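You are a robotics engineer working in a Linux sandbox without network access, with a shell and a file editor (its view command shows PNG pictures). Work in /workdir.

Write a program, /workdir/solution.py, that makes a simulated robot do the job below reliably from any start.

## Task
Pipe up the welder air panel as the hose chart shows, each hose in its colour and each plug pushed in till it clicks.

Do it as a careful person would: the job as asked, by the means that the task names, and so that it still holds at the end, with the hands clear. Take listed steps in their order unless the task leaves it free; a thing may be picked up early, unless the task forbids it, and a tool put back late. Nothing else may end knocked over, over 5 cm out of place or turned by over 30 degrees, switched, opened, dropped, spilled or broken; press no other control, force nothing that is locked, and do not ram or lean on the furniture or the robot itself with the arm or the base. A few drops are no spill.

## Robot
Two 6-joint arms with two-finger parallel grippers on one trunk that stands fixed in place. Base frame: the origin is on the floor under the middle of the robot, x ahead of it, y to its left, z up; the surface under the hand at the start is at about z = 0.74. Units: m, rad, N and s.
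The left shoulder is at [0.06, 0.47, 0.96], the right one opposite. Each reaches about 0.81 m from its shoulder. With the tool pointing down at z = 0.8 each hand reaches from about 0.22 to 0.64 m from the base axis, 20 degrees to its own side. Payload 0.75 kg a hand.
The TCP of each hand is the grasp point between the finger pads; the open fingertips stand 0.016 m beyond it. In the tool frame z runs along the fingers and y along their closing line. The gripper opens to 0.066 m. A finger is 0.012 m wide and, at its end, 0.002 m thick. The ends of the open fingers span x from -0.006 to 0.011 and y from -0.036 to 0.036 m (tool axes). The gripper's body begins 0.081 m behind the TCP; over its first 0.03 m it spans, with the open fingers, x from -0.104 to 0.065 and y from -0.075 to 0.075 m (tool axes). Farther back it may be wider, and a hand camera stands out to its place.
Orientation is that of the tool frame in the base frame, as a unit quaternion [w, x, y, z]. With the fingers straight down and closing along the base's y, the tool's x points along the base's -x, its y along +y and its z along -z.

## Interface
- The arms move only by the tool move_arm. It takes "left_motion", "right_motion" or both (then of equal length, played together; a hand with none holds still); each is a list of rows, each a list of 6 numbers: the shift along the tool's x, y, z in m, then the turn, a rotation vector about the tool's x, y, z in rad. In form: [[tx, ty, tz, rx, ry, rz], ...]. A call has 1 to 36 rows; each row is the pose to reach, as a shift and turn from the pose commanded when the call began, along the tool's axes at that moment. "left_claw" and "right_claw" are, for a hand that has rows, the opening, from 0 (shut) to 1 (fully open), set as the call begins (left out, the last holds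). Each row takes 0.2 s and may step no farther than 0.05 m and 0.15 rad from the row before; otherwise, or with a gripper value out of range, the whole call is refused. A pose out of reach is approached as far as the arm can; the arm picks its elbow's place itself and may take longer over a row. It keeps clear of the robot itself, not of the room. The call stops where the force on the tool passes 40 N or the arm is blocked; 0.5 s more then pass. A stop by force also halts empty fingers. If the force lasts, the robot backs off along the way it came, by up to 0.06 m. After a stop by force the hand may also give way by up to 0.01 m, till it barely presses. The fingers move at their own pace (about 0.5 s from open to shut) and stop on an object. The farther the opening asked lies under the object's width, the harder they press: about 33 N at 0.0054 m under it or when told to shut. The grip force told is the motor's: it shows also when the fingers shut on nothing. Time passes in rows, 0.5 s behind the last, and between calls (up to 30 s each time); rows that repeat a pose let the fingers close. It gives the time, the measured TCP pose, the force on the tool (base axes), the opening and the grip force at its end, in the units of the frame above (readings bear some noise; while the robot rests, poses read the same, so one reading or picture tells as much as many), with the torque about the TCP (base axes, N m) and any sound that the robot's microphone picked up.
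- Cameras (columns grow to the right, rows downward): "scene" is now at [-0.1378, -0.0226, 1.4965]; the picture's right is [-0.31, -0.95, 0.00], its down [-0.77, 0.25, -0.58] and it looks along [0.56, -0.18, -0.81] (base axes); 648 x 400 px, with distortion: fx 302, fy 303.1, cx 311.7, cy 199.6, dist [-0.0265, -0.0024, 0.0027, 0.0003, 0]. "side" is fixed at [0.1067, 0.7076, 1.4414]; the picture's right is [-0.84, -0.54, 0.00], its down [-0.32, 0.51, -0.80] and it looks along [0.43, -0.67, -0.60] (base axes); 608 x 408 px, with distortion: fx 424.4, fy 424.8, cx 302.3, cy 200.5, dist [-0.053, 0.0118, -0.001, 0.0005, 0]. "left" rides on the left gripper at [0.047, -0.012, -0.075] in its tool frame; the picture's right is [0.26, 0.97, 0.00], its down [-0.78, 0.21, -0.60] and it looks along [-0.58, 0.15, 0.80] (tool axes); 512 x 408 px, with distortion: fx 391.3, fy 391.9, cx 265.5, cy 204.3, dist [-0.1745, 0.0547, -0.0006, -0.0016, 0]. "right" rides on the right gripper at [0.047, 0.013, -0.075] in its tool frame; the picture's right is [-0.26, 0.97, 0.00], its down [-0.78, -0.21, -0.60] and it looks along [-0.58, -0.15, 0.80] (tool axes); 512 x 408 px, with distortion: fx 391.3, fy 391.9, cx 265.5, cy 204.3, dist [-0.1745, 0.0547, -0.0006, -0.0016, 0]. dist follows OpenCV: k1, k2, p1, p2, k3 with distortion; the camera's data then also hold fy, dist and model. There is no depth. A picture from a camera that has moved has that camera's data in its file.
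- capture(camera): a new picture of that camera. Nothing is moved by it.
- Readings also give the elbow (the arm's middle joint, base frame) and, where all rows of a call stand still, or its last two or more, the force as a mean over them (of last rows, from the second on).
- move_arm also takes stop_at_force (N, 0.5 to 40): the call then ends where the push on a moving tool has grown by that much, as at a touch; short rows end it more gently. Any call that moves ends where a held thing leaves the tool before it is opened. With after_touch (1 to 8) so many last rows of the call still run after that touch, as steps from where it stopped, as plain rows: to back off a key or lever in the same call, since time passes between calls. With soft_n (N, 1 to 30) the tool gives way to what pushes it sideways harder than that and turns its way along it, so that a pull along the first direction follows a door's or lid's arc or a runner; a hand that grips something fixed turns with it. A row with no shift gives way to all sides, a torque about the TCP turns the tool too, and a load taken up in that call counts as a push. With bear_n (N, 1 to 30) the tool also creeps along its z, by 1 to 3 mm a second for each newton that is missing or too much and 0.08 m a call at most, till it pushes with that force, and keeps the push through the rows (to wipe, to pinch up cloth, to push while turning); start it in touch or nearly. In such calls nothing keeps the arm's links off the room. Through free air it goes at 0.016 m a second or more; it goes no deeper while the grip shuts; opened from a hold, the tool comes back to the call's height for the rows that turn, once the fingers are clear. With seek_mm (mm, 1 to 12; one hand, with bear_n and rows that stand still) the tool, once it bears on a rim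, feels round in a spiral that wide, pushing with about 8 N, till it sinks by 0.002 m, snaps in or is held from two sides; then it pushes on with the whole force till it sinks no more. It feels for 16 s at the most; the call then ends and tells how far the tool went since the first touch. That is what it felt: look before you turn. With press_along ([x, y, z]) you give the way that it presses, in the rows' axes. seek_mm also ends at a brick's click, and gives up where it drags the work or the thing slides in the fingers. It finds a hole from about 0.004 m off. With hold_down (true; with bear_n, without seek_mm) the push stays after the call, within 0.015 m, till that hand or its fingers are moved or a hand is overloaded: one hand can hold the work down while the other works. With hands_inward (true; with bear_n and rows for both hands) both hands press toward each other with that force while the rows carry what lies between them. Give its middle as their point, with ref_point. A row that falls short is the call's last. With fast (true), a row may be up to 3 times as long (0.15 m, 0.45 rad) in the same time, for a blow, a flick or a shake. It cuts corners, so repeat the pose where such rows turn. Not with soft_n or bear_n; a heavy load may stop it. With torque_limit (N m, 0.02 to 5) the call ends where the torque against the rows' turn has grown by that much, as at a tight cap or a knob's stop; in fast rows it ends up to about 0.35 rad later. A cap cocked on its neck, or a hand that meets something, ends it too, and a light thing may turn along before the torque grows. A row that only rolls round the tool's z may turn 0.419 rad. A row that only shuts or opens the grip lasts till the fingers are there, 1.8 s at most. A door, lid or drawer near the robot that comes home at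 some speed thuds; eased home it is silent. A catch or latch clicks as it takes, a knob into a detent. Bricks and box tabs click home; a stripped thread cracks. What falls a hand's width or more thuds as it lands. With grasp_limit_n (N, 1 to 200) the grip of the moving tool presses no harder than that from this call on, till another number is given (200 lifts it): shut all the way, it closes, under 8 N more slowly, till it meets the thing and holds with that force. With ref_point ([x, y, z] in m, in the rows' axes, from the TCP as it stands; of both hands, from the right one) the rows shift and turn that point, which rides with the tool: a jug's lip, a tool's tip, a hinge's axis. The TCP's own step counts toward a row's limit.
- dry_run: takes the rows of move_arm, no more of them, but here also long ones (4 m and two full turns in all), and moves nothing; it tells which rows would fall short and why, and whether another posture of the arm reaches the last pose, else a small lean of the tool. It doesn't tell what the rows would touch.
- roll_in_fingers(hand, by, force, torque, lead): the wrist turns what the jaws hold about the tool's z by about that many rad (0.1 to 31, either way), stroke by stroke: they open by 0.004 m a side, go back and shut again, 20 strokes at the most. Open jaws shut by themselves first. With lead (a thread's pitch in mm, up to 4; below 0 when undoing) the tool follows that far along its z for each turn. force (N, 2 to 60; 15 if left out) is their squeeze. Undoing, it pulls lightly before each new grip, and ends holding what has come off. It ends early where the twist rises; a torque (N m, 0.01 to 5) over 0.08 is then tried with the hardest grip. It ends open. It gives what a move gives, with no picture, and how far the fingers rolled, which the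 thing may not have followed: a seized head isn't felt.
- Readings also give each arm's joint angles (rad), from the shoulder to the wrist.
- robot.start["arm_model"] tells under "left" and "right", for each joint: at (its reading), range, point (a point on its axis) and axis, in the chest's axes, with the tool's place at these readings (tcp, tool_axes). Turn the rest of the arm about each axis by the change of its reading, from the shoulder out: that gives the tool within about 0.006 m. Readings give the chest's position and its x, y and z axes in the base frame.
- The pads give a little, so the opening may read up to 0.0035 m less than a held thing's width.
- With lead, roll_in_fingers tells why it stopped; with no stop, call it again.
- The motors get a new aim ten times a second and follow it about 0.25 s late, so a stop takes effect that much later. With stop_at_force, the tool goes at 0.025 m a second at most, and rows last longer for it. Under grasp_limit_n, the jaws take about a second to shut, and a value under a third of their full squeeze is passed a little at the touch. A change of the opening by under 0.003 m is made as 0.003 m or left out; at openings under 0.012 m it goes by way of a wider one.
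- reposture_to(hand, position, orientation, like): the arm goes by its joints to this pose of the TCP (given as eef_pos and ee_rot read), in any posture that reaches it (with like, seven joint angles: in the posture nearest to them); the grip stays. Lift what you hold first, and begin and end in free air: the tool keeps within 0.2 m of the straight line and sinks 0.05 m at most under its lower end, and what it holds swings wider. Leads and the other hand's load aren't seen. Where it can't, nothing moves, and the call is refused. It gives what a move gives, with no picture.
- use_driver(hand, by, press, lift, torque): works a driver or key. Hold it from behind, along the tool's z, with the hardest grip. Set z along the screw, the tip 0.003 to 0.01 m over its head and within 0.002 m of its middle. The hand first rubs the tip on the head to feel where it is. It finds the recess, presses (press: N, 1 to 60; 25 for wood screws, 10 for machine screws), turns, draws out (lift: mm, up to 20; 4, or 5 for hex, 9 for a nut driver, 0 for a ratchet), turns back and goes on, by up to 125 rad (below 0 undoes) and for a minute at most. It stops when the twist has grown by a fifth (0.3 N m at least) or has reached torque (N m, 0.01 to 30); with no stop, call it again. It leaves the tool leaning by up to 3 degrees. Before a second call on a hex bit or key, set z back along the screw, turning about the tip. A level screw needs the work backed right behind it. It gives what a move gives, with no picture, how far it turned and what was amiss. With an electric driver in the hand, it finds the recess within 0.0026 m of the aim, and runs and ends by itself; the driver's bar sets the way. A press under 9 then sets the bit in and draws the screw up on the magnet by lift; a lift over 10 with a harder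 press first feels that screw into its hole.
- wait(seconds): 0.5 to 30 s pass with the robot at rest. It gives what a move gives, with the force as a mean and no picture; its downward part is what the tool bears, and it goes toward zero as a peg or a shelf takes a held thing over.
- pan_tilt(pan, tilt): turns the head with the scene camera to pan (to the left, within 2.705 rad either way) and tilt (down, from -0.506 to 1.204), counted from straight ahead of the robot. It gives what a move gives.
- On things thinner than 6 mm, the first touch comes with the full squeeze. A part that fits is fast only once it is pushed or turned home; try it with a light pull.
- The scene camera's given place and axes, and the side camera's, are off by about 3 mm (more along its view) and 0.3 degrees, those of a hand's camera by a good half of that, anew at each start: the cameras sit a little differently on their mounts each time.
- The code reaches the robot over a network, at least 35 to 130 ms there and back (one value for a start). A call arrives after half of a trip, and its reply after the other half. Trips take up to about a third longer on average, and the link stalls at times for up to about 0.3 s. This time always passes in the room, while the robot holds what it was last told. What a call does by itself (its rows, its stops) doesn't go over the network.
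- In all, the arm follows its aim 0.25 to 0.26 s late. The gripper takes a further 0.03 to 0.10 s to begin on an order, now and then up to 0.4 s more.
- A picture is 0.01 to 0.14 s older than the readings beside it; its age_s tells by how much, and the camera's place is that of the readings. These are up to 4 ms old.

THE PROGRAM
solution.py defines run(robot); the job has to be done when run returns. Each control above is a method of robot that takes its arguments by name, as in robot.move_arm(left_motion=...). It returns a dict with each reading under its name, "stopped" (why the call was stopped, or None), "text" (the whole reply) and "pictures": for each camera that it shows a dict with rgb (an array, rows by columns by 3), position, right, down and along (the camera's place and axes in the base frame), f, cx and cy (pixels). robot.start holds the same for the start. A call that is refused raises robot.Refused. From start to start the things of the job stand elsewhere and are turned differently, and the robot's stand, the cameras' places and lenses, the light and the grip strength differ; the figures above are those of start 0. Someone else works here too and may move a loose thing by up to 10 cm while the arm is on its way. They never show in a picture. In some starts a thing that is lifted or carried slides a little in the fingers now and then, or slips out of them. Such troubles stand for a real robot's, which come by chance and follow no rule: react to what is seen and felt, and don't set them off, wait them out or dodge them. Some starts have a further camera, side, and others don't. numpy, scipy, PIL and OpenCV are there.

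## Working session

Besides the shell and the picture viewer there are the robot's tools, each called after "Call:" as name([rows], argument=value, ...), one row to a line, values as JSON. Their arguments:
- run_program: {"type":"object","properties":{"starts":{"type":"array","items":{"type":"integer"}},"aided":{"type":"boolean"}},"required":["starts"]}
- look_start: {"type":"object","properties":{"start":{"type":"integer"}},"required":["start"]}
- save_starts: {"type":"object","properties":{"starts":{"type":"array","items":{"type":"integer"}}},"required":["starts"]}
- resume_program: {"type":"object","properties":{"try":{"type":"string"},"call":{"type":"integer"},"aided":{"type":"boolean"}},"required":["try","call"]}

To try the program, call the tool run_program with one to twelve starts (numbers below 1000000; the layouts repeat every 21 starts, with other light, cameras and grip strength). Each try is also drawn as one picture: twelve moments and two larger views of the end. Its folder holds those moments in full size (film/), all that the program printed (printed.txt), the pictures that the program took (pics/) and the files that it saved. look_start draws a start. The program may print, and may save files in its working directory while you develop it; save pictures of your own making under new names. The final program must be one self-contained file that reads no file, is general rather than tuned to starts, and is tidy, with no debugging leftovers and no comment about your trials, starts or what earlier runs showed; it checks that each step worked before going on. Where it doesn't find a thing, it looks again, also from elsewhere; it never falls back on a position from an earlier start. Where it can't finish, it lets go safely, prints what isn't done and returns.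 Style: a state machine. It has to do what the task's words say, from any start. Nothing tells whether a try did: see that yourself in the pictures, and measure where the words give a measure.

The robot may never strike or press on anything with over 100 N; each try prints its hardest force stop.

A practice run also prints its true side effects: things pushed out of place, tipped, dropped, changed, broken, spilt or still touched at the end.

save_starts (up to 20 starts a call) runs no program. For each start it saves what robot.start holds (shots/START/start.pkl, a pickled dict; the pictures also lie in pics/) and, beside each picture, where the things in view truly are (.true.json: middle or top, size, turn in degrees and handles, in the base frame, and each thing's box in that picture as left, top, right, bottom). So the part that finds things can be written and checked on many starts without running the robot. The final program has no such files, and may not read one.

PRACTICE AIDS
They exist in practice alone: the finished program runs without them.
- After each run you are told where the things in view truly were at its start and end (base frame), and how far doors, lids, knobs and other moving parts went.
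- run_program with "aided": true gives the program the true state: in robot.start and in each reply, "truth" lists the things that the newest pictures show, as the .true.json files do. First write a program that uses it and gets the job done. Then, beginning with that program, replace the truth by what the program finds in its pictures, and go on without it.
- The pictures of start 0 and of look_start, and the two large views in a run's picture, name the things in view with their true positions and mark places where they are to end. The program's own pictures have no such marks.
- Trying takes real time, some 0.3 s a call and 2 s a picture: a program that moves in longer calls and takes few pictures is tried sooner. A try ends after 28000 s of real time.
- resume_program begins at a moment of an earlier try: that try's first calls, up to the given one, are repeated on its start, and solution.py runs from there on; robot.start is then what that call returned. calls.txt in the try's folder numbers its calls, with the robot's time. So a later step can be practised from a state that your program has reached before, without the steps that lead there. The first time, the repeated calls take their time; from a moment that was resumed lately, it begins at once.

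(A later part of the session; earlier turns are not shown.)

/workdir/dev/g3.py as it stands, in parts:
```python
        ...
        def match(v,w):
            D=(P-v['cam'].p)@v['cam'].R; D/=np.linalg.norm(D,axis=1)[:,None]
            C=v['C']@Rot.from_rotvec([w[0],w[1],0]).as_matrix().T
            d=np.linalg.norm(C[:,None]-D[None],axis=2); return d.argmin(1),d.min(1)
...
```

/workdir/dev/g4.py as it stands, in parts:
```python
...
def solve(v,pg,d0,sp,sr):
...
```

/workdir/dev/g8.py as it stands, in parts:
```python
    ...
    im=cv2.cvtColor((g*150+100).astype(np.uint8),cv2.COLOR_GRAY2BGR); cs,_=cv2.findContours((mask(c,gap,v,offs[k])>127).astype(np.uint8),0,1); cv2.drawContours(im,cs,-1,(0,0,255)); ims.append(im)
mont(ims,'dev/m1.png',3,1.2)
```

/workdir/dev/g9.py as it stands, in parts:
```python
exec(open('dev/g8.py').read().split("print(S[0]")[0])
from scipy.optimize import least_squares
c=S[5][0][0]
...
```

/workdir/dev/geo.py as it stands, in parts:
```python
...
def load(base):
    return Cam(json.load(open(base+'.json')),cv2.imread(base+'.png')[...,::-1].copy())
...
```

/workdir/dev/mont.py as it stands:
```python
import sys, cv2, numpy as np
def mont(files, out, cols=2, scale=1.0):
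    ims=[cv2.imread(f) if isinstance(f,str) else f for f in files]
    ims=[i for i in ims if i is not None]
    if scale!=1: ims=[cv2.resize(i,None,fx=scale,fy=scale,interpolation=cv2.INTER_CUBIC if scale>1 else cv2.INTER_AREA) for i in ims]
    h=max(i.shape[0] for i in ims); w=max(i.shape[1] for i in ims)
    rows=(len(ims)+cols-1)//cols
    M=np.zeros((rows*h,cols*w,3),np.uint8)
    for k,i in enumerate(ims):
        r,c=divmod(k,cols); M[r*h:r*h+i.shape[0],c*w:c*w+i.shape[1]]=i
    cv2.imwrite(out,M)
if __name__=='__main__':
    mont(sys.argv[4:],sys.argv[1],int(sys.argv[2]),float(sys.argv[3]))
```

```bash
cd /workdir; mkdir -p src; cat > src/a_base.py <<'E'
"""Pipes up the welder air panel as its hose chart shows.

The head camera finds the panel and reads the chart. The hand cameras find the plugs, and the
blue rings of the ports serve to calibrate each arm's joint readings while it works.
"""
import itertools

import cv2
import numpy as np
from scipy import ndimage
from scipy.optimize import least_squares
from scipy.spatial.transform import Rotation

MM = 0.001
UP = np.array([0.0, 0.0, 1.0])
HANDS = ("left", "right")
COLOURS = ("red", "blue", "yellow", "green", "black")

# The bench and the panel's make: ports per block from left to right, and their spacing.
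TABLE_Z = 0.74
BLOCKS = (2, 3, 1, 4, 1, 3, 2)
PORT_PITCH, BLOCK_PITCH, PORT_HEIGHT, RING_RADIUS = 42 * MM, 54 * MM, 52 * MM, 10.6 * MM
PANEL_TOP = 0.14

# A plug, along its axis from the seam between the coloured sleeve and the steel barrel.
PLUG_RADIUS = 8 * MM
BOOT_END, SLEEVE_END, BARREL_END, TIP = -26 * MM, -18 * MM, 12 * MM, 28 * MM

# The hull of one finger in tool axes, with y counted outward from its pad.
FINGER = MM * np.array([[7, 0, 17], [7, 1.5, 17], [-3, 0, 16.5], [-22, 5, -50], [-22, 30, -50],
                        [20, 30, -50], [15, 3, -50]])


# ---------------------------------------------------------------- geometry

def unit(v):
    return v / np.maximum(np.linalg.norm(v, axis=-1, keepdims=True), 1e-12)


def turn(vector):
    return cv2.Rodrigues(np.array(vector, float))[0]


def turn_vector(matrix):
    return Rotation.from_matrix(matrix).as_rotvec()


def pose(rotation=np.eye(3), position=(0, 0, 0)):
    result = np.eye(4)
    result[:3, :3], result[:3, 3] = rotation, position
    return result


def place(frame, points):
    return np.asarray(points, float) @ frame[:3, :3].T + frame[:3, 3]


def shifted(frame, shift):
    return pose(frame[:3, :3], frame[:3, 3] + shift)


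def between(first, second, share):
    spin = turn_vector(first[:3, :3].T @ second[:3, :3])
    return pose(first[:3, :3] @ turn(spin * share), first[:3, 3] + share * (second - first)[:3, 3])


def heading(yaw, pitch=0.0):
    yaw, pitch = np.broadcast_arrays(yaw, pitch)
    return np.stack([np.cos(yaw) * np.cos(pitch), np.sin(yaw) * np.cos(pitch), np.sin(pitch)], -1)


def upright(axis):
    """The axes (forward, left, up) of a thing that points along axis."""
    left = unit(np.cross(UP, axis))
    return np.column_stack([axis, left, np.cross(axis, left)])


def sample(image, pixels):
    """Bilinear samples of an image at pixels of any shape (..., 2)."""
    flat = pixels.reshape(-1, 2).astype(np.float32)
    count = len(flat)
    grid = np.resize(flat, (count // 512 + 1, 512, 2))
    values = cv2.remap(image, grid, None, cv2.INTER_LINEAR, borderMode=cv2.BORDER_REPLICATE)
    return values.reshape((-1,) + image.shape[2:])[:count].reshape(pixels.shape[:-1] + image.shape[2:])


class Plug:
    """Where a plug is: its seam and the way that it points."""

    def __init__(self, colour, seam, axis, score=0.0):
        self.colour, self.seam, self.axis, self.score = colour, np.array(seam), unit(np.array(axis)), score

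    def at(self, along):
        return self.seam + along * self.axis

    def moved(self, frame):
        return Plug(self.colour, place(frame, self.seam), frame[:3, :3] @ self.axis, self.score)


class Panel:
    """The row of ports; its frame has x into the ports, y to the left and z up."""

    STEPS = [step for size in BLOCKS for step in [BLOCK_PITCH] + [PORT_PITCH] * (size - 1)]
    SIDEWAYS = np.cumsum(STEPS).mean() - np.cumsum(STEPS)

    def __init__(self, x, y, yaw, z):
        self.frame = pose(turn(UP * yaw), (x, y, z))
        self.inward, self.left = self.frame[:3, 0], self.frame[:3, 1]
        self.middle = self.frame[:3, 3]
        self.ports = self.middle + self.SIDEWAYS[:, None] * self.left

    def local(self, points):
        return (points - self.middle) @ self.frame[:3, :3]


# ---------------------------------------------------------------- pictures

class View:
    """A picture, its camera, and per colour a map of how much each pixel has it."""

    def __init__(self, picture):
        self.rgb = np.asarray(picture["rgb"], np.float32) / 255
        axes = np.column_stack([picture["right"], picture["down"], picture["along"]])
        self.frame = pose(Rotation.from_matrix(axes).as_matrix(), picture["position"])
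        self.focal = np.array([picture["f"], picture.get("fy", picture["f"])], float)
        self.centre = np.array([picture["cx"], picture["cy"]], float)
        self.lens = np.array(picture.get("dist", np.zeros(5)), float)
        self.size = np.array(self.rgb.shape[1::-1])
        self.open = np.ones(self.rgb.shape[:2], np.float32)
        self.open[[0, 1, -2, -1]] = self.open[:, [0, 1, -2, -1]] = 0
        self.maps = {}

    @property
    def eye(self):
        return self.frame[:3, 3]

    def distort(self, x, y):
        k1, k2, p1, p2, k3 = self.lens
        r2 = np.minimum(x * x + y * y, 2.0)
        scale = 1 + r2 * (k1 + r2 * (k2 + r2 * k3))
        return (x * scale + 2 * p1 * x * y + p2 * (r2 + 2 * x * x),
                y * scale + p1 * (r2 + 2 * y * y) + 2 * p2 * x * y)

    def project(self, points, frame=None):
        frame = self.frame if frame is None else frame
        seen = (points - frame[:3, 3]) @ frame[:3, :3]
        depth = np.maximum(seen[..., 2], 1e-3)
        x, y = np.clip(seen[..., 0] / depth, -3, 3), np.clip(seen[..., 1] / depth, -3, 3)
        return np.stack(self.distort(x, y), -1) * self.focal + self.centre

    def rays(self, pixels):
        wanted = (np.asarray(pixels, float) - self.centre) / self.focal
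        ideal = wanted.copy()
        for _ in range(8):
            ideal += wanted - np.stack(self.distort(ideal[..., 0], ideal[..., 1]), -1)
        return unit(np.concatenate([ideal, np.ones_like(ideal[..., :1])], -1)) @ self.frame[:3, :3].T

    def on_plane(self, pixels, point, normal):
        rays = self.rays(pixels)
        return self.eye + rays * (((point - self.eye) @ normal) / (rays @ normal))[..., None]

    def visible(self, pixels):
        return sample(self.open, pixels) > 0.99

    def hide(self, points, margin):
        """Blanks out the convex body with these corners, grown by margin pixels."""
        pairs = np.array(list(itertools.combinations(points, 2)))
        edges = pairs[:, :1] + np.linspace(0, 1, 9)[:, None] * (pairs[:, 1:] - pairs[:, :1])
        hull = cv2.convexHull(self.project(edges.reshape(-1, 3)).astype(np.int32))
        cv2.fillConvexPoly(self.open, hull, 0)
        cv2.polylines(self.open, [hull], True, 0, 2 * margin + 1)

    def colour(self, name):
        if name not in self.maps:
            smooth = cv2.GaussianBlur(self.rgb, (0, 0), 0.6)
            self.maps[name] = colour_share(smooth, name, np.percentile(smooth[::4, ::4, 1], 88))
        return self.maps[name]


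def colour_share(rgb, name, white):
    """From 0 to 1, how surely pixels have this hose colour; white is the level of a light surface."""
    red, green, blue = rgb[..., 0], rgb[..., 1], rgb[..., 2]
    top = np.maximum(np.maximum(red, green), blue)
    if name == "black":
        level = (top + 1.2 * (top - np.minimum(np.minimum(red, green), blue))) / white
        return np.clip((0.72 - level) / 0.3, 0, 1).astype(np.float32)
    lead, low, high = {"red": (red - np.maximum(green, blue), 0.22, 0.52),
                       "blue": (blue - np.maximum(red, green), 0.12, 0.38),
                       "green": (green - np.maximum(red, blue), 0.08, 0.32),
                       "yellow": (np.minimum(red, green) - blue, 0.3, 0.58)}[name]
    return np.clip((lead / (top + 0.03) - low) / (high - low), 0, 1).astype(np.float32)


E
cat > src/b_panel.py <<'E'
# ---------------------------------------------------------------- the panel

def find_panel(view):
    """The panel's (x, y, yaw, z) from its row of blue rings in a head picture, or None."""
    blue = (view.rgb[..., 2] - view.rgb[..., :2].mean(2)) / (view.rgb.mean(2) + 0.1)
    xs, ys = np.arange(0.3, 0.85, 2 * MM), np.arange(-0.7, 0.7, 2 * MM)
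    z = TABLE_Z + PORT_HEIGHT
    plane = np.stack(np.broadcast_arrays(xs[:, None], ys[None], z), -1)
    flat = sample(np.minimum(blue, 0.5), view.project(plane))
    spots = ndimage.gaussian_filter(flat, 3) - ndimage.gaussian_filter(flat, 8)

    def rings(x, y, yaw):
        x, y, yaw = (np.asarray(value)[..., None] for value in (x, y, yaw))
        cells = np.stack([y + np.cos(yaw) * Panel.SIDEWAYS - ys[0], x - np.sin(yaw) * Panel.SIDEWAYS - xs[0]], -1)
        return sample(spots, cells / (2 * MM))

    best, spans = np.array([0.56, 0.0, 0.0]), np.array([0.16, 0.24, 0.3])
    for counts, cap in (((55, 81, 41), 0.04), ((9, 9, 9), 0.2), ((9, 9, 9), 0.2)):
        grid = np.meshgrid(*[middle + span * np.linspace(-1, 1, n) for middle, span, n in zip(best, spans, counts)])
        score = np.minimum(rings(*grid), cap).sum(-1)
        best = np.array([values.flat[score.argmax()] for values in grid])
        spans = 3 * spans / counts
    return np.append(best, z) if np.sum(rings(*best) > 0.02) >= 13 else None


def spot_rings(view, panel):
    """Blue rings on the panel's face, as (sideways, upward) from its middle."""
    across = panel.local(view.eye)[1] + np.arange(-0.3, 0.3, MM)
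    rise = np.arange(-0.06, 0.06, MM)
    pixels = view.project(panel.middle + across[None, :, None] * panel.left + rise[:, None, None] * UP)
    blue = sample(view.colour("blue"), pixels) * view.visible(pixels)
    radius = np.hypot(*np.mgrid[-16:17, -16:17])
    parts = [(radius > 6.5) & (radius < 9.5), radius < 4, (radius > 12.5) & (radius < 15)]
    band, hole, outside = (cv2.filter2D(blue, -1, part.astype(np.float32) / part.sum()) for part in parts)
    score = band - hole - 2 * outside
    rows, columns = np.nonzero((score == ndimage.maximum_filter(score, 21)) & (score > 0.45))
    return np.column_stack([across[columns], rise[rows]])


def measure_ring(view, panel, centre):
    """Fits a circle to the rim of the ring near centre.

    Gives the ring's middle as (column, row, log of its distance) with the covariance of that, or None.
    """
    angles = np.linspace(0, 2 * np.pi, 48, endpoint=False)
    around = np.column_stack([np.cos(angles), np.sin(angles)])
    face = panel.frame[:3, 1:3].T
    radii = np.arange(7, 15, 0.2) * MM
    pixels = view.project(centre + radii[None, :, None] * (around @ face)[:, None])
    rgb = sample(view.rgb, pixels)
    slope = -ndimage.gaussian_filter1d(rgb[..., 2] - rgb[..., :2].mean(-1), 2, axis=1, order=1)
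    share = sample(view.colour("blue"), pixels)
    slope *= (np.roll(share, 6, 1) > 0.4) & (np.roll(share, -6, 1) < 0.4)
    rim = slope[:, 6:-6].argmax(1) + 6
    spokes = np.arange(len(angles))
    near = np.maximum(slope[spokes[:, None], rim[:, None] + np.arange(-3, 4)], 0) ** 2
    found = (near[:, 3] > 0) & view.visible(pixels[spokes, rim])
    if found.sum() < 16:
        return None
    reach = radii[rim] + 0.2 * MM * (near @ np.arange(-3, 4)) / (near.sum(1) + 1e-12)
    points = (around * reach[:, None])[found]

    middles = np.mgrid[-12:13, -12:13].reshape(2, -1).T * 0.25 * MM
    misses = np.linalg.norm(points[None] - middles[:, None], axis=2) - RING_RADIUS
    circle = np.append(middles[np.minimum(np.abs(misses), 0.6 * MM).sum(1).argmin()], RING_RADIUS)
    distance = np.linalg.norm(centre - view.eye)
    pixel = distance / view.focal[0]
    for limit in (0.8 * MM, 0.5 * MM, 0.3 * MM):
        miss = np.linalg.norm(points - circle[:2], axis=1) - circle[2]
        good = np.abs(miss) < limit + 0.5 * pixel
        if good.sum() < 16:
            return None
        slopes = np.column_stack([unit(points - circle[:2]), np.ones(len(points))])[good]
        spread = np.linalg.inv(slopes.T @ slopes + np.diag([0, 0, 1.0]) + 1e-6 * np.eye(3))
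        circle += spread @ (slopes.T @ miss[good] + [0, 0, RING_RADIUS - circle[2]])

    def reading(values):
        middle = centre + values[:2] @ face
        return np.append(view.project(middle), np.log(np.linalg.norm(middle - view.eye) * RING_RADIUS / values[2]))

    change = jacobian(reading, circle)
    floor = np.diag([0.4, 0.4, 0.01 + 0.3 * pixel / RING_RADIUS]) ** 2
    return reading(circle), change @ spread @ change.T * pixel ** 2 + floor


def jacobian(function, values, step=1e-5):
    base = function(values)
    return np.column_stack([(function(values + step * axis) - base) / step for axis in np.eye(len(values))])


E
cat > src/c_arm.py <<'E'
# ---------------------------------------------------------------- the arms

class Chain:
    """The kinematics of one arm, over its six joints that move."""

    def __init__(self, model, start):
        self.used = [j for j, (low, high) in enumerate(model["range"]) if high > low]
        chest = pose(np.array(start["chest axes"]).T, start["chest position"])
        self.rest = np.array(model["at"])[self.used]
        self.low, self.high = np.array(model["range"])[self.used].T
        self.points = place(chest, model["point"])[self.used]
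        self.axes = unit(np.array(model["axis"])[self.used]) @ chest[:3, :3].T
        self.tool = chest @ pose(Rotation.from_matrix(np.array(model["tool_axes"]).T).as_matrix(), model["tcp"])

    def frames(self, joints):
        frames = [np.eye(4)]
        for point, axis, angle in zip(self.points, self.axes, joints - self.rest):
            spin = turn(axis * angle)
            frames.append(frames[-1] @ pose(spin, point - spin @ point))
        return np.array(frames)

    def forward(self, joints):
        return self.frames(joints)[-1] @ self.tool

    def inverse(self, goal, joints):
        """Joint angles for a tool pose, searched from joints, or None."""
        joints = np.array(joints, float)
        for _ in range(30):
            frames = self.frames(joints)
            tool = frames[-1] @ self.tool
            miss = np.append((goal - tool)[:3, 3], cv2.Rodrigues(goal[:3, :3] @ tool[:3, :3].T)[0])
            if np.abs(miss).max() < 2e-5:
                return joints
            axes = np.einsum("jab,jb->ja", frames[:-1, :3, :3], self.axes)
            points = np.einsum("jab,jb->ja", frames[:-1, :3, :3], self.points) + frames[:-1, :3, 3]
            slopes = np.vstack([np.cross(axes, tool[:3, 3] - points).T, axes.T])
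            step = np.linalg.solve(slopes.T @ slopes + 1e-5 * np.eye(6), slopes.T @ miss)
            joints = np.clip(joints + step / max(1.0, np.abs(step).max() / 0.4), self.low, self.high)
        return None


class Calibration:
    """A Kalman filter over the panel's place and, per arm, the joints' zero errors and the camera's seat."""

    PANEL = np.array([8 * MM, 7 * MM, 0.012, 1.5 * MM])
    ARM = np.array([0.025, 0.01, 0.01, 0.05, 0.04, 0.05] + [2 * MM] * 3 + [0.003] * 3)
    PLAY = np.array([0.0015, 0.0015, 0.0015, 0.003, 0.003, 0.003])

    def __init__(self, panel):
        self.state = np.concatenate([panel, np.zeros(24)])
        self.spread = np.diag(np.concatenate([self.PANEL, self.ARM, self.ARM]) ** 2)

    @property
    def panel(self):
        return Panel(*self.state[:4])

    @staticmethod
    def slots(hand):
        return 4 + 12 * HANDS.index(hand) + np.arange(12)

    def zeros(self, hand):
        return self.state[self.slots(hand)[:6]]

    def locate(self, arm, view):
        """Learns from the rings in a hand picture and sets the picture's camera where it truly is.

        Gives the number of rings used and the tool's true pose.
        """
        slots = np.concatenate([np.arange(4), self.slots(arm.hand)])
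        mount = np.linalg.inv(arm.read) @ view.frame
        prior = np.append(self.state[slots], np.zeros(6))
        spread = np.diag(np.append(np.zeros(16), self.PLAY ** 2))
        spread[:16, :16] = self.spread[np.ix_(slots, slots)]

        def tool(values):
            return arm.corrected(values[4:10] + values[16:])

        def camera(values):
            return tool(values) @ pose(turn(values[13:16]), values[10:13]) @ mount

        def expected(values):
            ports, frame = Panel(*values[:4]).ports, camera(values)
            distances = np.linalg.norm(ports - frame[:3, 3], axis=1)
            return np.column_stack([view.project(ports, frame), np.log(distances)]).ravel()

        def fit(rings, values):
            rows = np.concatenate([3 * port + np.arange(3) for port in rings])
            readings = np.concatenate([ring[0] for ring in rings.values()])
            noise = block_diag(*[ring[1] for ring in rings.values()])
            for _ in range(3):
                slopes = jacobian(expected, values)[rows]
                surprise = readings - expected(values)[rows] + slopes @ (values - prior)
                weight = np.linalg.inv(slopes @ spread @ slopes.T + noise)
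                values = prior + spread @ slopes.T @ weight @ surprise
            return surprise @ weight @ surprise, values, slopes, weight, surprise

        view.frame = camera(prior)
        for corners in arm.fingers(tool(prior)):
            view.hide(corners, 4)
        panel = self.panel
        spots = spot_rings(view, panel)
        seen = [(spot, measure_ring(view, panel, place(panel.frame, np.append(0, spot)))) for spot in spots]
        seen = [(spot, ring) for spot, ring in seen if ring is not None]
        namings = set()
        for shift in np.arange(-0.05, 0.051, 0.004):
            misses = np.abs(np.array([spot[0] + shift for spot, _ in seen])[:, None] - Panel.SIDEWAYS)
            namings.add(tuple((k, row.argmin()) for k, row in enumerate(misses) if row.min() < 0.012))
        fits = []
        for naming in namings - {()}:
            rings = {port: seen[k][1] for k, port in naming}
            cost, *rest = fit(rings, prior)
            if cost < 25 + 8 * len(rings):
                fits.append((cost - 20 * len(rings), rings, rest))
        if not fits:
            return 0, tool(prior)
        _, rings, (values, slopes, weight, surprise) = min(fits, key=lambda entry: entry[0])
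        gain = self.spread[:, slots] @ slopes[:, :16].T @ weight
        self.state = self.state + gain @ surprise
        self.spread = self.spread - gain @ slopes[:, :16] @ self.spread[slots]
        view.frame = camera(values)
        return len(rings), tool(values)


class Arm:
    """One arm: what it reads, where it truly is, and moves in true poses."""

    # How far each joint trails its aim when it rises and when it falls.
    LAG = np.array([[4, 10, 10, 5, 5, 5], [-4, -28, -8, -5, -5, -5]]) * 1e-3

    def __init__(self, robot, hand):
        self.robot, self.hand = robot, hand
        self.side = 1 if hand == "left" else -1
        self.chain = Chain(robot.start["arm_model"][hand], robot.start)
        self.calibration = None
        self.lag = self.LAG.copy()
        self.take(robot.start)
        self.aim = self.read

    def take(self, reply):
        w, x, y, z = reply[self.hand + "_ee_rot"]
        self.read = pose(Rotation.from_quat([x, y, z, w]).as_matrix(), reply[self.hand + "_eef_pos"])
        self.joints = np.array(reply[self.hand + "_joint angles"])[self.chain.used]
        self.gap = reply[self.hand + "_finger_gap"]
        self.force = np.array(reply[self.hand + "_ft_force"])

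    @property
    def zeros(self):
        return np.zeros(6) if self.calibration is None else self.calibration.zeros(self.hand)

    def corrected(self, zeros):
        return self.chain.forward(self.joints + zeros) @ np.linalg.inv(self.chain.forward(self.joints)) @ self.read

    @property
    def tool(self):
        return self.corrected(self.zeros)

    def fingers(self, tool):
        return [place(tool, (FINGER + [0, self.gap / 2, 0]) * [1, side, 1]) for side in (-1, 1)]


E
sed -i 's/^from scipy.optimize import least_squares/from scipy.linalg import block_diag\nfrom scipy.optimize import least_squares/' src/a_base.py
cat > dev/lib.py <<'E'
import sys,glob,pickle,time,json
sys.path.insert(0,'/workdir/dev')
import importlib.util
open('/workdir/dev/_core.py','w').write(''.join(open(f).read() for f in sorted(glob.glob('/workdir/src/[a-z]_*.py'))))
from _core import *
from mont import mont
np.set_printoptions(precision=4,suppress=True,linewidth=170)
def loadlog(d): return pickle.load(open(('/workdir/runs/'+d if '/' not in d else d)+'/log.pkl','rb'))
def pic(entry,c=None):
    ps=entry[2]['pictures']; c=c or list(ps)[0]; p=dict(ps[c])
    p['rgb']=cv2.imdecode(np.frombuffer(p['rgb'],np.uint8),1); return p
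class Fake:
    def __init__(s,start): s.start=start
def bgr(view): return np.ascontiguousarray((view.rgb[...,::-1]*255).astype(np.uint8))
E
cat > dev/t1.py <<'E'
from lib import *
for s in (0,1,5):
    L=loadlog(f'003_start{s}'); t=time.time(); p=find_panel(View(pic(L[4]))); print(s,p,time.time()-t)
    cal=Calibration(p); arms={h:Arm(Fake(L[0][2]),h) for h in HANDS}; out=[]
    for a in arms.values(): a.calibration=cal
    for e in L:
        if e[0]=='move_arm':
            for a in arms.values(): a.take(e[2])
        if e[0]=='capture' and e[1]['camera']!='scene':
            a=arms[e[1]['camera']]; v=View(pic(e))
            if abs(a.joints[1])>1.05: continue
            t0=a.tool; t=time.time(); n,T=cal.locate(a,v); out.append('%s%d:%.1f/%.1f'%(a.hand[0],n,1000*np.linalg.norm((T-t0)[:3,3]),np.degrees(np.linalg.norm(turn_vector(T[:3,:3]@t0[:3,:3].T)))))
    print(' '.join(out),'t %.2f'%(time.time()-t)); print('  ',cal.state[:4],[(np.round(np.degrees(cal.zeros(h)),1),np.round(1000*cal.state[cal.slots(h)[6:9]],1)) for h in HANDS])
E
python3 dev/t1.py
```

```text
0 [ 0.5511  0.0052 -0.0037  0.792 ] 0.21003961563110352
l4:3.6/1.3 l4:2.3/0.4 l3:0.3/0.1 l3:0.2/0.0 l5:0.4/0.1 l5:0.5/0.1 l6:0.6/0.1 l4:0.4/0.2 l3:0.2/0.0 l2:0.1/0.0 l2:0.0/0.0 l2:0.3/0.1 r5:7.5/7.1 r3:2.9/0.8 r2:1.5/0.3 r2:0.5/0.1 r5:1.1/0.5 r5:0.9/0.2 r6:0.3/0.1 r4:0.2/0.1 r3:0.3/0.1 r3:0.3/0.0 r4:0.3/0.1 r6:0.3/0.1 t 0.15
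   [0.5533 0.0036 0.0132 0.7919] [(array([-1.3, -0. , -0.2,  1.8,  1.4, -1.7]), array([1.2, 0.1, 0.6])), (array([ 2.2,  0.1, -0.2, -4.5, -2.7, -2.8]), array([ 1.1, -0. ,  0.1]))]
1 [ 0.5459 -0.0008  0.      0.792 ] 0.1692056655883789
l5:3.5/1.4 l4:2.6/0.3 l3:0.1/0.1 l2:0.3/0.0 l5:0.9/0.2 l5:0.4/0.0 l5:0.4/0.1 l4:0.5/0.0 l2:0.6/0.1 l2:0.1/0.0 l3:0.3/0.1 l4:0.3/0.1 r4:7.2/2.4 r4:2.4/0.7 r3:0.4/0.2 r3:1.9/0.2 r5:0.8/0.1 r5:1.1/0.2 r5:0.7/0.1 r4:0.7/0.1 r3:0.4/0.1 r3:0.4/0.1 r1:0.4/0.1 t 0.06
   [ 0.5472 -0.0057 -0.0081  0.7913] [(array([ 0.5, -0.2, -0.1,  0.3, -0.2, -1.7]), array([ 0.1,  0.1, -0.5])), (array([-0.2,  0. ,  0.1, -1.5,  1.8,  3. ]), array([-1. ,  2.5,  0.4]))]
5 [ 0.5444 -0.093  -0.0055  0.792 ] 0.16451025009155273
l2:11.4/5.3 l2:3.7/0.5 l2:0.4/0.1 l2:2.6/0.2 l3:1.3/0.1 l5:1.1/0.3 l6:0.9/0.2 l3:1.1/0.1 l2:0.6/0.1 l2:0.5/0.1 l2:0.2/0.0 l2:0.3/0.1 r6:9.3/4.4 r3:3.6/0.7 r2:0.8/0.3 r2:1.6/0.1 r5:0.6/0.2 r6:1.3/0.1 r5:1.5/0.2 r4:1.4/0.1 r2:0.3/0.1 r3:0.1/0.1 r3:0.2/0.0 r4:0.1/0.0 t 0.12
   [ 0.5495 -0.0952  0.008   0.7907] [(array([ 1.3,  0.4, -0.1, -4.7,  0.9,  0.6]), array([-2.5, -1.9, -0.2])), (array([ 1.1,  0.2, -0.1, -1.4, -1.1, -3.4]), array([-1.1,  2.4, -1.3]))]
```

```bash
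cd /workdir; cat > src/b_plug.py <<'E'
# ---------------------------------------------------------------- the plugs

def probe_table():
    """Points on and beside a plug as (along, lean, spread, sideways, part).

    A point lies at along + lean * c + spread * |c| on the axis, c being the cotangent of the
    angle between the axis and the line of sight.
    """
    rows = []
    for side in (-6, -3, 0, 3, 6):
        height = np.sqrt(64 - side ** 2)
        rows += [(-17.5 * (1 - f), height * f, -height * (1 - f), side, 0) for f in (0.1, 0.37, 0.63, 0.9)]
        rows += [(along, height, 0, side, 1) for along in (2, 5.5, 9)]
    for sign in (-1, 1):
        rows += [(along, 0, 0, 10 * sign, 2) for along in (-16, -11, -6, -1)]
        rows += [(along, 0, -3, 7.3 * sign, 3) for along in (-20.5, -24)]
        rows += [(along, 0, -3, 1.2 * sign, 4) for along in (-22, -26, -30)]
    rows = np.array(rows)
    return rows[:, :4].T * MM, rows[:, 4] == np.arange(5)[:, None]


PROBES, PROBE_PARTS = probe_table()


def plug_score(view, colour, seams, axes):
    """For each pose, how well the picture shows a plug there: 1 is a perfect match."""
    sight = unit(seams - view.eye)
    cosine = np.clip((sight * axes).sum(-1, keepdims=True), -0.95, 0.95)
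    cot = cosine / np.sqrt(1 - cosine ** 2)
    along = PROBES[0] + PROBES[1] * cot + PROBES[2] * np.abs(cot)
    sideways = unit(np.cross(sight, axes))
    pixels = view.project(seams[:, None] + along[..., None] * axes[:, None] + PROBES[3][:, None] * sideways[:, None])
    seen = view.visible(pixels).astype(np.float32)
    unseen = np.array([0.4, 0.6, 0.2, 0.2, 0.7], np.float32)
    counts = PROBE_PARTS.sum(1)
    share = ((sample(view.colour(colour), pixels) * seen) @ PROBE_PARTS.T + ((1 - seen) @ PROBE_PARTS.T) * unseen) / counts
    return share @ [1.0, -0.6, -0.6, -0.25, 0.3] - 0.3


def climb(view, colour, build, values, spans, rounds=4):
    """Searches the parameters of build(values) -> (seams, axes) for the best plug_score."""
    draws = np.random.default_rng(0).uniform(-1, 1, (rounds, 300, len(values)))
    draws[:, 0] = 0
    for k in range(rounds):
        trials = values + draws[k] * spans * 0.55 ** k
        scores = plug_score(view, colour, *build(trials))
        values = trials[scores.argmax()]
    seams, axes = build(values[None])
    return Plug(colour, seams[0], axes[0], scores.max())


def outline(plug, eye):
    """Points on a plug's outline, the way out of it at each, and whether its colour ends there."""
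    sight = unit(plug.seam - eye)
    cosine = np.clip(sight @ plug.axis, -0.97, 0.97)
    sine, facing = np.sqrt(1 - cosine ** 2), np.sign(cosine)
    sideways = unit(np.cross(sight, plug.axis))
    near = unit(cosine * plug.axis - sight)
    forward = unit(plug.axis - cosine * sight)
    rows = []

    def flank(stations, radius, coloured):
        rows.extend((plug.at(along * MM) + sign * radius * MM * sideways, sign * sideways, coloured)
                    for along in stations for sign in (-1, 1))

    def rim(along, radius, half, way, degrees, coloured):
        for angle in np.radians(degrees):
            point = plug.at(along * MM) + radius * MM * (half * np.cos(angle) * near + np.sin(angle) * sideways)
            bulge = way * half * cosine * np.sin(angle)
            rows.append((point, unit(way * np.cos(angle) * forward + bulge * sideways), coloured))

    flank(np.arange(-15, 0, 2), 8, True)
    flank(np.arange(2, 11, 2), 8, False)
    rim(0, 8, 1, 1, np.arange(-70, 71, 10), True)
    rim(-17.6, 7.6, -facing, -1, (-70, -60, -50, 50, 60, 70), True)
    rim(11.7, 7.7, facing, 1, (-65, -50, -35, 35, 50, 65), False)
    for along, radius in ((-22, 4.3), (-25, 3.7), (-29, 3)):
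        if (-17.6 - along) * sine > 6.6 * abs(cosine) + 1:
            flank([along], radius, True)
    if 11 * sine > 7 * abs(cosine):
        flank([22.5], 3.2, False)
    for angle in np.radians(np.arange(-60, 61, 20)):
        out = np.cos(angle) * forward + np.sin(angle) * sideways
        if 13 * sine + 3 * np.cos(angle) > 7.7 * abs(cosine) + 1:
            rows.append((plug.at(TIP - 3 * MM) + 3 * MM * out, out, False))
    return [np.array(column) for column in zip(*rows)]


def fit_plug(view, plug, axes, middle, slack):
    """Fits a plug's outline to the picture's edges.

    The plug is expected at middle, pointing along the first of axes; slack tells how far off it may
    be along the three axes and in its turn about the second and third. Its score is kept, and
    the share of its outline that was found is given as well.
    """
    def build(values):
        return Plug(plug.colour, middle + axes @ values[:3], axes @ heading(values[4], values[3]), plug.score)

    local = axes.T @ plug.axis
    values = np.append(axes.T @ (plug.seam - middle), [np.arcsin(local[2]), np.arctan2(local[1], local[0])])
    pixel = np.linalg.norm(plug.seam - view.eye) / view.focal[0]
    found = 0.0
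    for reach in (2.5, 1.8, 1.2, 0.9):
        now = build(values)
        points, outward, coloured = outline(now, view.eye)
        starts = view.project(points)
        normals = unit(view.project(points + MM * outward) - starts)
        span = reach * MM / pixel + 1
        steps = np.arange(-span - 2, span + 2.01, 0.5)
        pixels = starts[:, None] + steps[:, None] * normals[:, None]
        rgb = ndimage.gaussian_filter1d(sample(view.rgb, pixels), 1.6, axis=1, order=1)
        strength = np.linalg.norm(rgb, axis=2)
        share = sample(view.colour(plug.colour), pixels)
        drop = np.clip(np.roll(share, 4, 1) - np.roll(share, -4, 1), 0, 0.5) * 2
        strength[coloured] *= (0.1 + drop)[coloured]
        best = (strength * np.exp(-0.5 * (steps / span) ** 2))[:, 4:-4].argmax(1) + 4
        rows = np.arange(len(points))
        peak = strength[rows[:, None], best[:, None] + np.arange(-2, 3)] ** 2
        offsets = steps[best] + 0.5 * (peak @ np.arange(-2, 3)) / (peak.sum(1) + 1e-12)
        seen = view.visible(starts) & view.visible(starts + 3 * normals)
        weights = seen * np.minimum(strength[rows, best] / 0.02, 1) * np.where(coloured, 1, 0.7)
        body = (points - now.seam) @ upright(now.axis)

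        def misses(trial):
            moved = build(trial)
            spin = turn(np.cross(now.axis, moved.axis)) @ upright(now.axis)
            return ((view.project(moved.seam + body @ spin.T) - starts) * normals).sum(1) - offsets

        slopes, first = jacobian(misses, values), values
        for _ in range(6):
            miss = slopes @ (values - first) - offsets
            trust = weights / (1 + (miss / (0.5 + 0.2 * reach * MM / pixel)) ** 2) ** 2
            pull = 1 / np.array(slack) ** 2 / (1 + (values / slack / 2) ** 2)
            values = values - np.linalg.solve((slopes.T * trust) @ slopes + np.diag(pull),
                                              slopes.T @ (trust * miss) + pull * values)
        found = np.sum((np.abs(miss) < 1 + 0.25 * MM / pixel) & (weights > 0.3)) / max(seen.sum(), 25)
    return build(values), found


def sleeve_spots(view, colour):
    """Pixels in the middle of patches of this colour that are about as thick as a sleeve."""
    inside = ((view.colour(colour) > 0.5) & (view.open > 0)).astype(np.uint8)
    inside = cv2.morphologyEx(inside, cv2.MORPH_CLOSE, np.ones((3, 3), np.uint8))
    depth = cv2.GaussianBlur(cv2.distanceTransform(inside, cv2.DIST_L2, 5), (0, 0), 1.0)
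    rows, columns = np.nonzero((depth == ndimage.maximum_filter(depth, 9)) & (depth > 1))
    pixels = np.column_stack([columns, rows]).astype(float)
    sink = -view.rays(pixels)[:, 2]
    distance = (view.eye[2] - TABLE_Z - PLUG_RADIUS) / np.maximum(sink, 1e-3)
    thickness = depth[rows, columns] * distance / view.focal[0]
    kept = []
    for k in np.argsort(-thickness):
        apart = all(np.linalg.norm(pixels[k] - pixels[j]) > 1.2 * depth[rows[j], columns[j]] for j in kept)
        if apart and 3.8 * MM < thickness[k] < 22 * MM and distance[k] < 1.5:
            kept.append(k)
    return pixels[kept]


def find_plugs(view, colour, panel):
    """The loose plugs of this colour that the picture shows on the bench, the surest first."""
    plugs = []
    for pixel in sleeve_spots(view, colour):
        ray = view.rays(pixel)
        ground = view.on_plane(pixel, UP * (TABLE_Z + PLUG_RADIUS), UP)
        if not (-0.45 < panel.local(ground)[0] < 0.02 and abs(ground[1]) < 0.7):
            continue

        def build(trials):
            axes = heading(trials[:, 3], trials[:, 4])
            middles = ground + np.outer(trials[:, 2] / ray[2], ray) + trials[:, :2] @ np.eye(3)[:2]
            return middles - SLEEVE_END / 2 * axes, axes

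        trials = np.array([(dx, dy, 0, yaw, 0) for yaw in np.radians(np.arange(0, 360, 12))
                           for dx in (-3 * MM, 0, 3 * MM) for dy in (-3 * MM, 0, 3 * MM)])
        scores = plug_score(view, colour, *build(trials))
        if scores.max() < 0.3:
            continue
        plug = climb(view, colour, build, trials[scores.argmax()], [4 * MM, 4 * MM, 6 * MM, 0.25, 0.12])
        if plug.score < 0.5:
            continue
        level = unit(plug.axis * [1, 1, 0])
        plug, found = fit_plug(view, plug, upright(level), np.append(plug.seam[:2], TABLE_Z + PLUG_RADIUS),
                               [0.02, 0.02, 2 * MM, 0.06, 0.3])
        plug.score = 0.5 * (plug_score(view, colour, plug.seam[None], plug.axis[None])[0] + found)
        plugs.append(plug)
    kept = []
    for plug in sorted(plugs, key=lambda plug: -plug.score):
        if plug.score > 0.5 and all(np.linalg.norm(plug.at(-9 * MM) - other.at(-9 * MM)) > 14 * MM for other in kept):
            kept.append(plug)
    return kept


E
cat >> dev/lib.py <<'E'
def draw(im,view,plug,k=1,text=None):
    pts,_,c=outline(plug,view.eye)
    for u,cc in zip(view.project(pts),c): cv2.circle(im,tuple(np.round(((u+.5)*k-.5)*8).astype(int)),8,(255,0,255) if cc else (255,255,0),-1,cv2.LINE_AA,3)
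    cv2.putText(im,text or '%.2f'%plug.score,tuple((view.project(plug.seam)*k+[15,0]).astype(int)),0,0.5,(0,0,255),1)
def tplugs(truth):
    out=[]
    for t in truth:
        if 'plug' in t['name']:
            a=heading(np.radians(t['yaw']+90),np.radians(90-t['tilt'])); out.append(Plug(t['name'].split()[0],np.array(t['centre'])-0.001*a,a))
    return out
E
cat > dev/t2.py <<'E'
from lib import *
ims=[];E=[]
for s in (0,1,5):
    L=loadlog(f'003_start{s}'); cal=Calibration(find_panel(View(pic(L[4])))); arms={h:Arm(Fake(L[0][2]),h) for h in HANDS}; T=tplugs(L[0][2]['truth'])
    for a in arms.values(): a.calibration=cal
    for ps in (0,1):
      for e in L:
        if e[0]=='move_arm':
            for a in arms.values(): a.take(e[2])
        if e[0]=='capture' and e[1]['camera']!='scene':
            a=arms[e[1]['camera']]; v=View(pic(e))
            if abs(a.joints[1])>1.05: continue
            cal.locate(a,v)
            if ps==0: continue
            t=time.time(); P=[p for c in COLOURS for p in find_plugs(v,c,cal.panel)]; dt=time.time()-t
            im=bgr(v)
            for p in P:
                draw(im,v,p); q=min(T,key=lambda q:np.linalg.norm(q.seam-p.seam))
                if np.linalg.norm(q.seam-p.seam)<0.03: E.append(np.r_[s,a.side,1000*(p.seam-q.seam),np.degrees(np.arcsin(np.cross(q.axis,p.axis)[2])),np.degrees(np.arcsin(p.axis[2])),p.score,COLOURS.index(p.colour)])
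            if P: ims.append(im)
E=np.array(E); print(len(E),dt)
for s in (0,1,5):
  for sd in (1,-1):
    e=E[(E[:,0]==s)&(E[:,1]==sd)]; print(s,sd,len(e),np.round(np.median(e[:,2:8],0),2),np.round(e[:,2:8].std(0),2))
print(np.round(E[(np.abs(E[:,5:7]).max(1)>6)|(E[:,7]<.7)],1))
mont(ims[::3][:12],'dev/m1.png',4,0.9)
E
python3 dev/t2.py
```

```text
99 0.14883661270141602
0 1 19 [ 1.44  2.22 -0.28  0.94  0.95  0.92] [1.75 0.91 0.39 0.67 0.98 0.06]
0 -1 11 [ 6.8   3.98 -0.29  0.56  0.45  0.73] [0.9  0.6  0.25 2.6  1.08 0.06]
1 1 21 [ 0.23 -4.38 -0.66  0.28  1.19  0.92] [1.15 1.08 0.6  1.76 1.05 0.08]
1 -1 11 [-1.59 -4.06 -0.63 -0.08  0.9   0.72] [0.97 2.61 0.68 1.48 1.01 0.14]
5 1 14 [-1.3   4.66 -0.97  0.93  0.63  0.9 ] [0.59 1.12 0.85 0.62 0.81 0.09]
5 -1 23 [ 0.77  5.21 -0.31  0.98  0.87  0.89] [ 1.56  2.12  0.93 15.29  2.63  0.15]
[[ 0.  -1.   7.6  4.  -0.5  0.2  2.8  0.7  4. ]
 [ 0.  -1.   6.8  3.9 -0.3  0.9  1.   0.7  4. ]
 [ 0.  -1.   7.2  3.7 -0.6  0.6  2.8  0.6  4. ]
 [ 0.  -1.   5.8  3.5 -0.1 -8.4 -0.4  0.7  4. ]
 [ 1.   1.  -2.6 -1.1  0.4  6.2 -1.1  0.6  4. ]
 [ 1.  -1.  -1.8 -7.8  0.2 -2.3  0.9  0.6  4. ]
 [ 1.  -1.  -1.7 -4.2  0.2  0.3  1.3  0.6  4. ]
 [ 1.  -1.  -1.7 -4.1  0.3  0.4  1.3  0.6  4. ]
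 [ 1.  -1.  -1.8 -7.7  0.1 -2.2  0.6  0.6  4. ]
 [ 5.   1.  -1.2  3.2  0.   0.9  0.   0.7  2. ]
 [ 5.  -1.  -5.   5.2  0.2 -1.8 -0.1  0.7  4. ]
 [ 5.  -1.   4.2  6.4 -4.4  2.  -8.3  0.7  3. ]
 [ 5.  -1.   1.8  3.5  0.   2.1  1.5  0.6  4. ]
 [ 5.  -1.  -0.4 14.8  0.2 75.3 -3.2  0.6  4. ]
 [ 5.  -1.   1.1  4.7 -0.3  1.5  1.1  0.6  4. ]
 [ 5.  -1.   1.8  3.5 -0.1  1.7  0.9  0.6  4. ]
 [ 5.  -1.   1.3  4.4 -0.2  1.9  1.   0.6  4. ]
 [ 5.  -1.  -0.   4.9  0.1 -5.2 -7.5  0.9  3. ]
 [ 5.  -1.   1.2  4.2  0.1  2.   1.4  0.6  4. ]]
```

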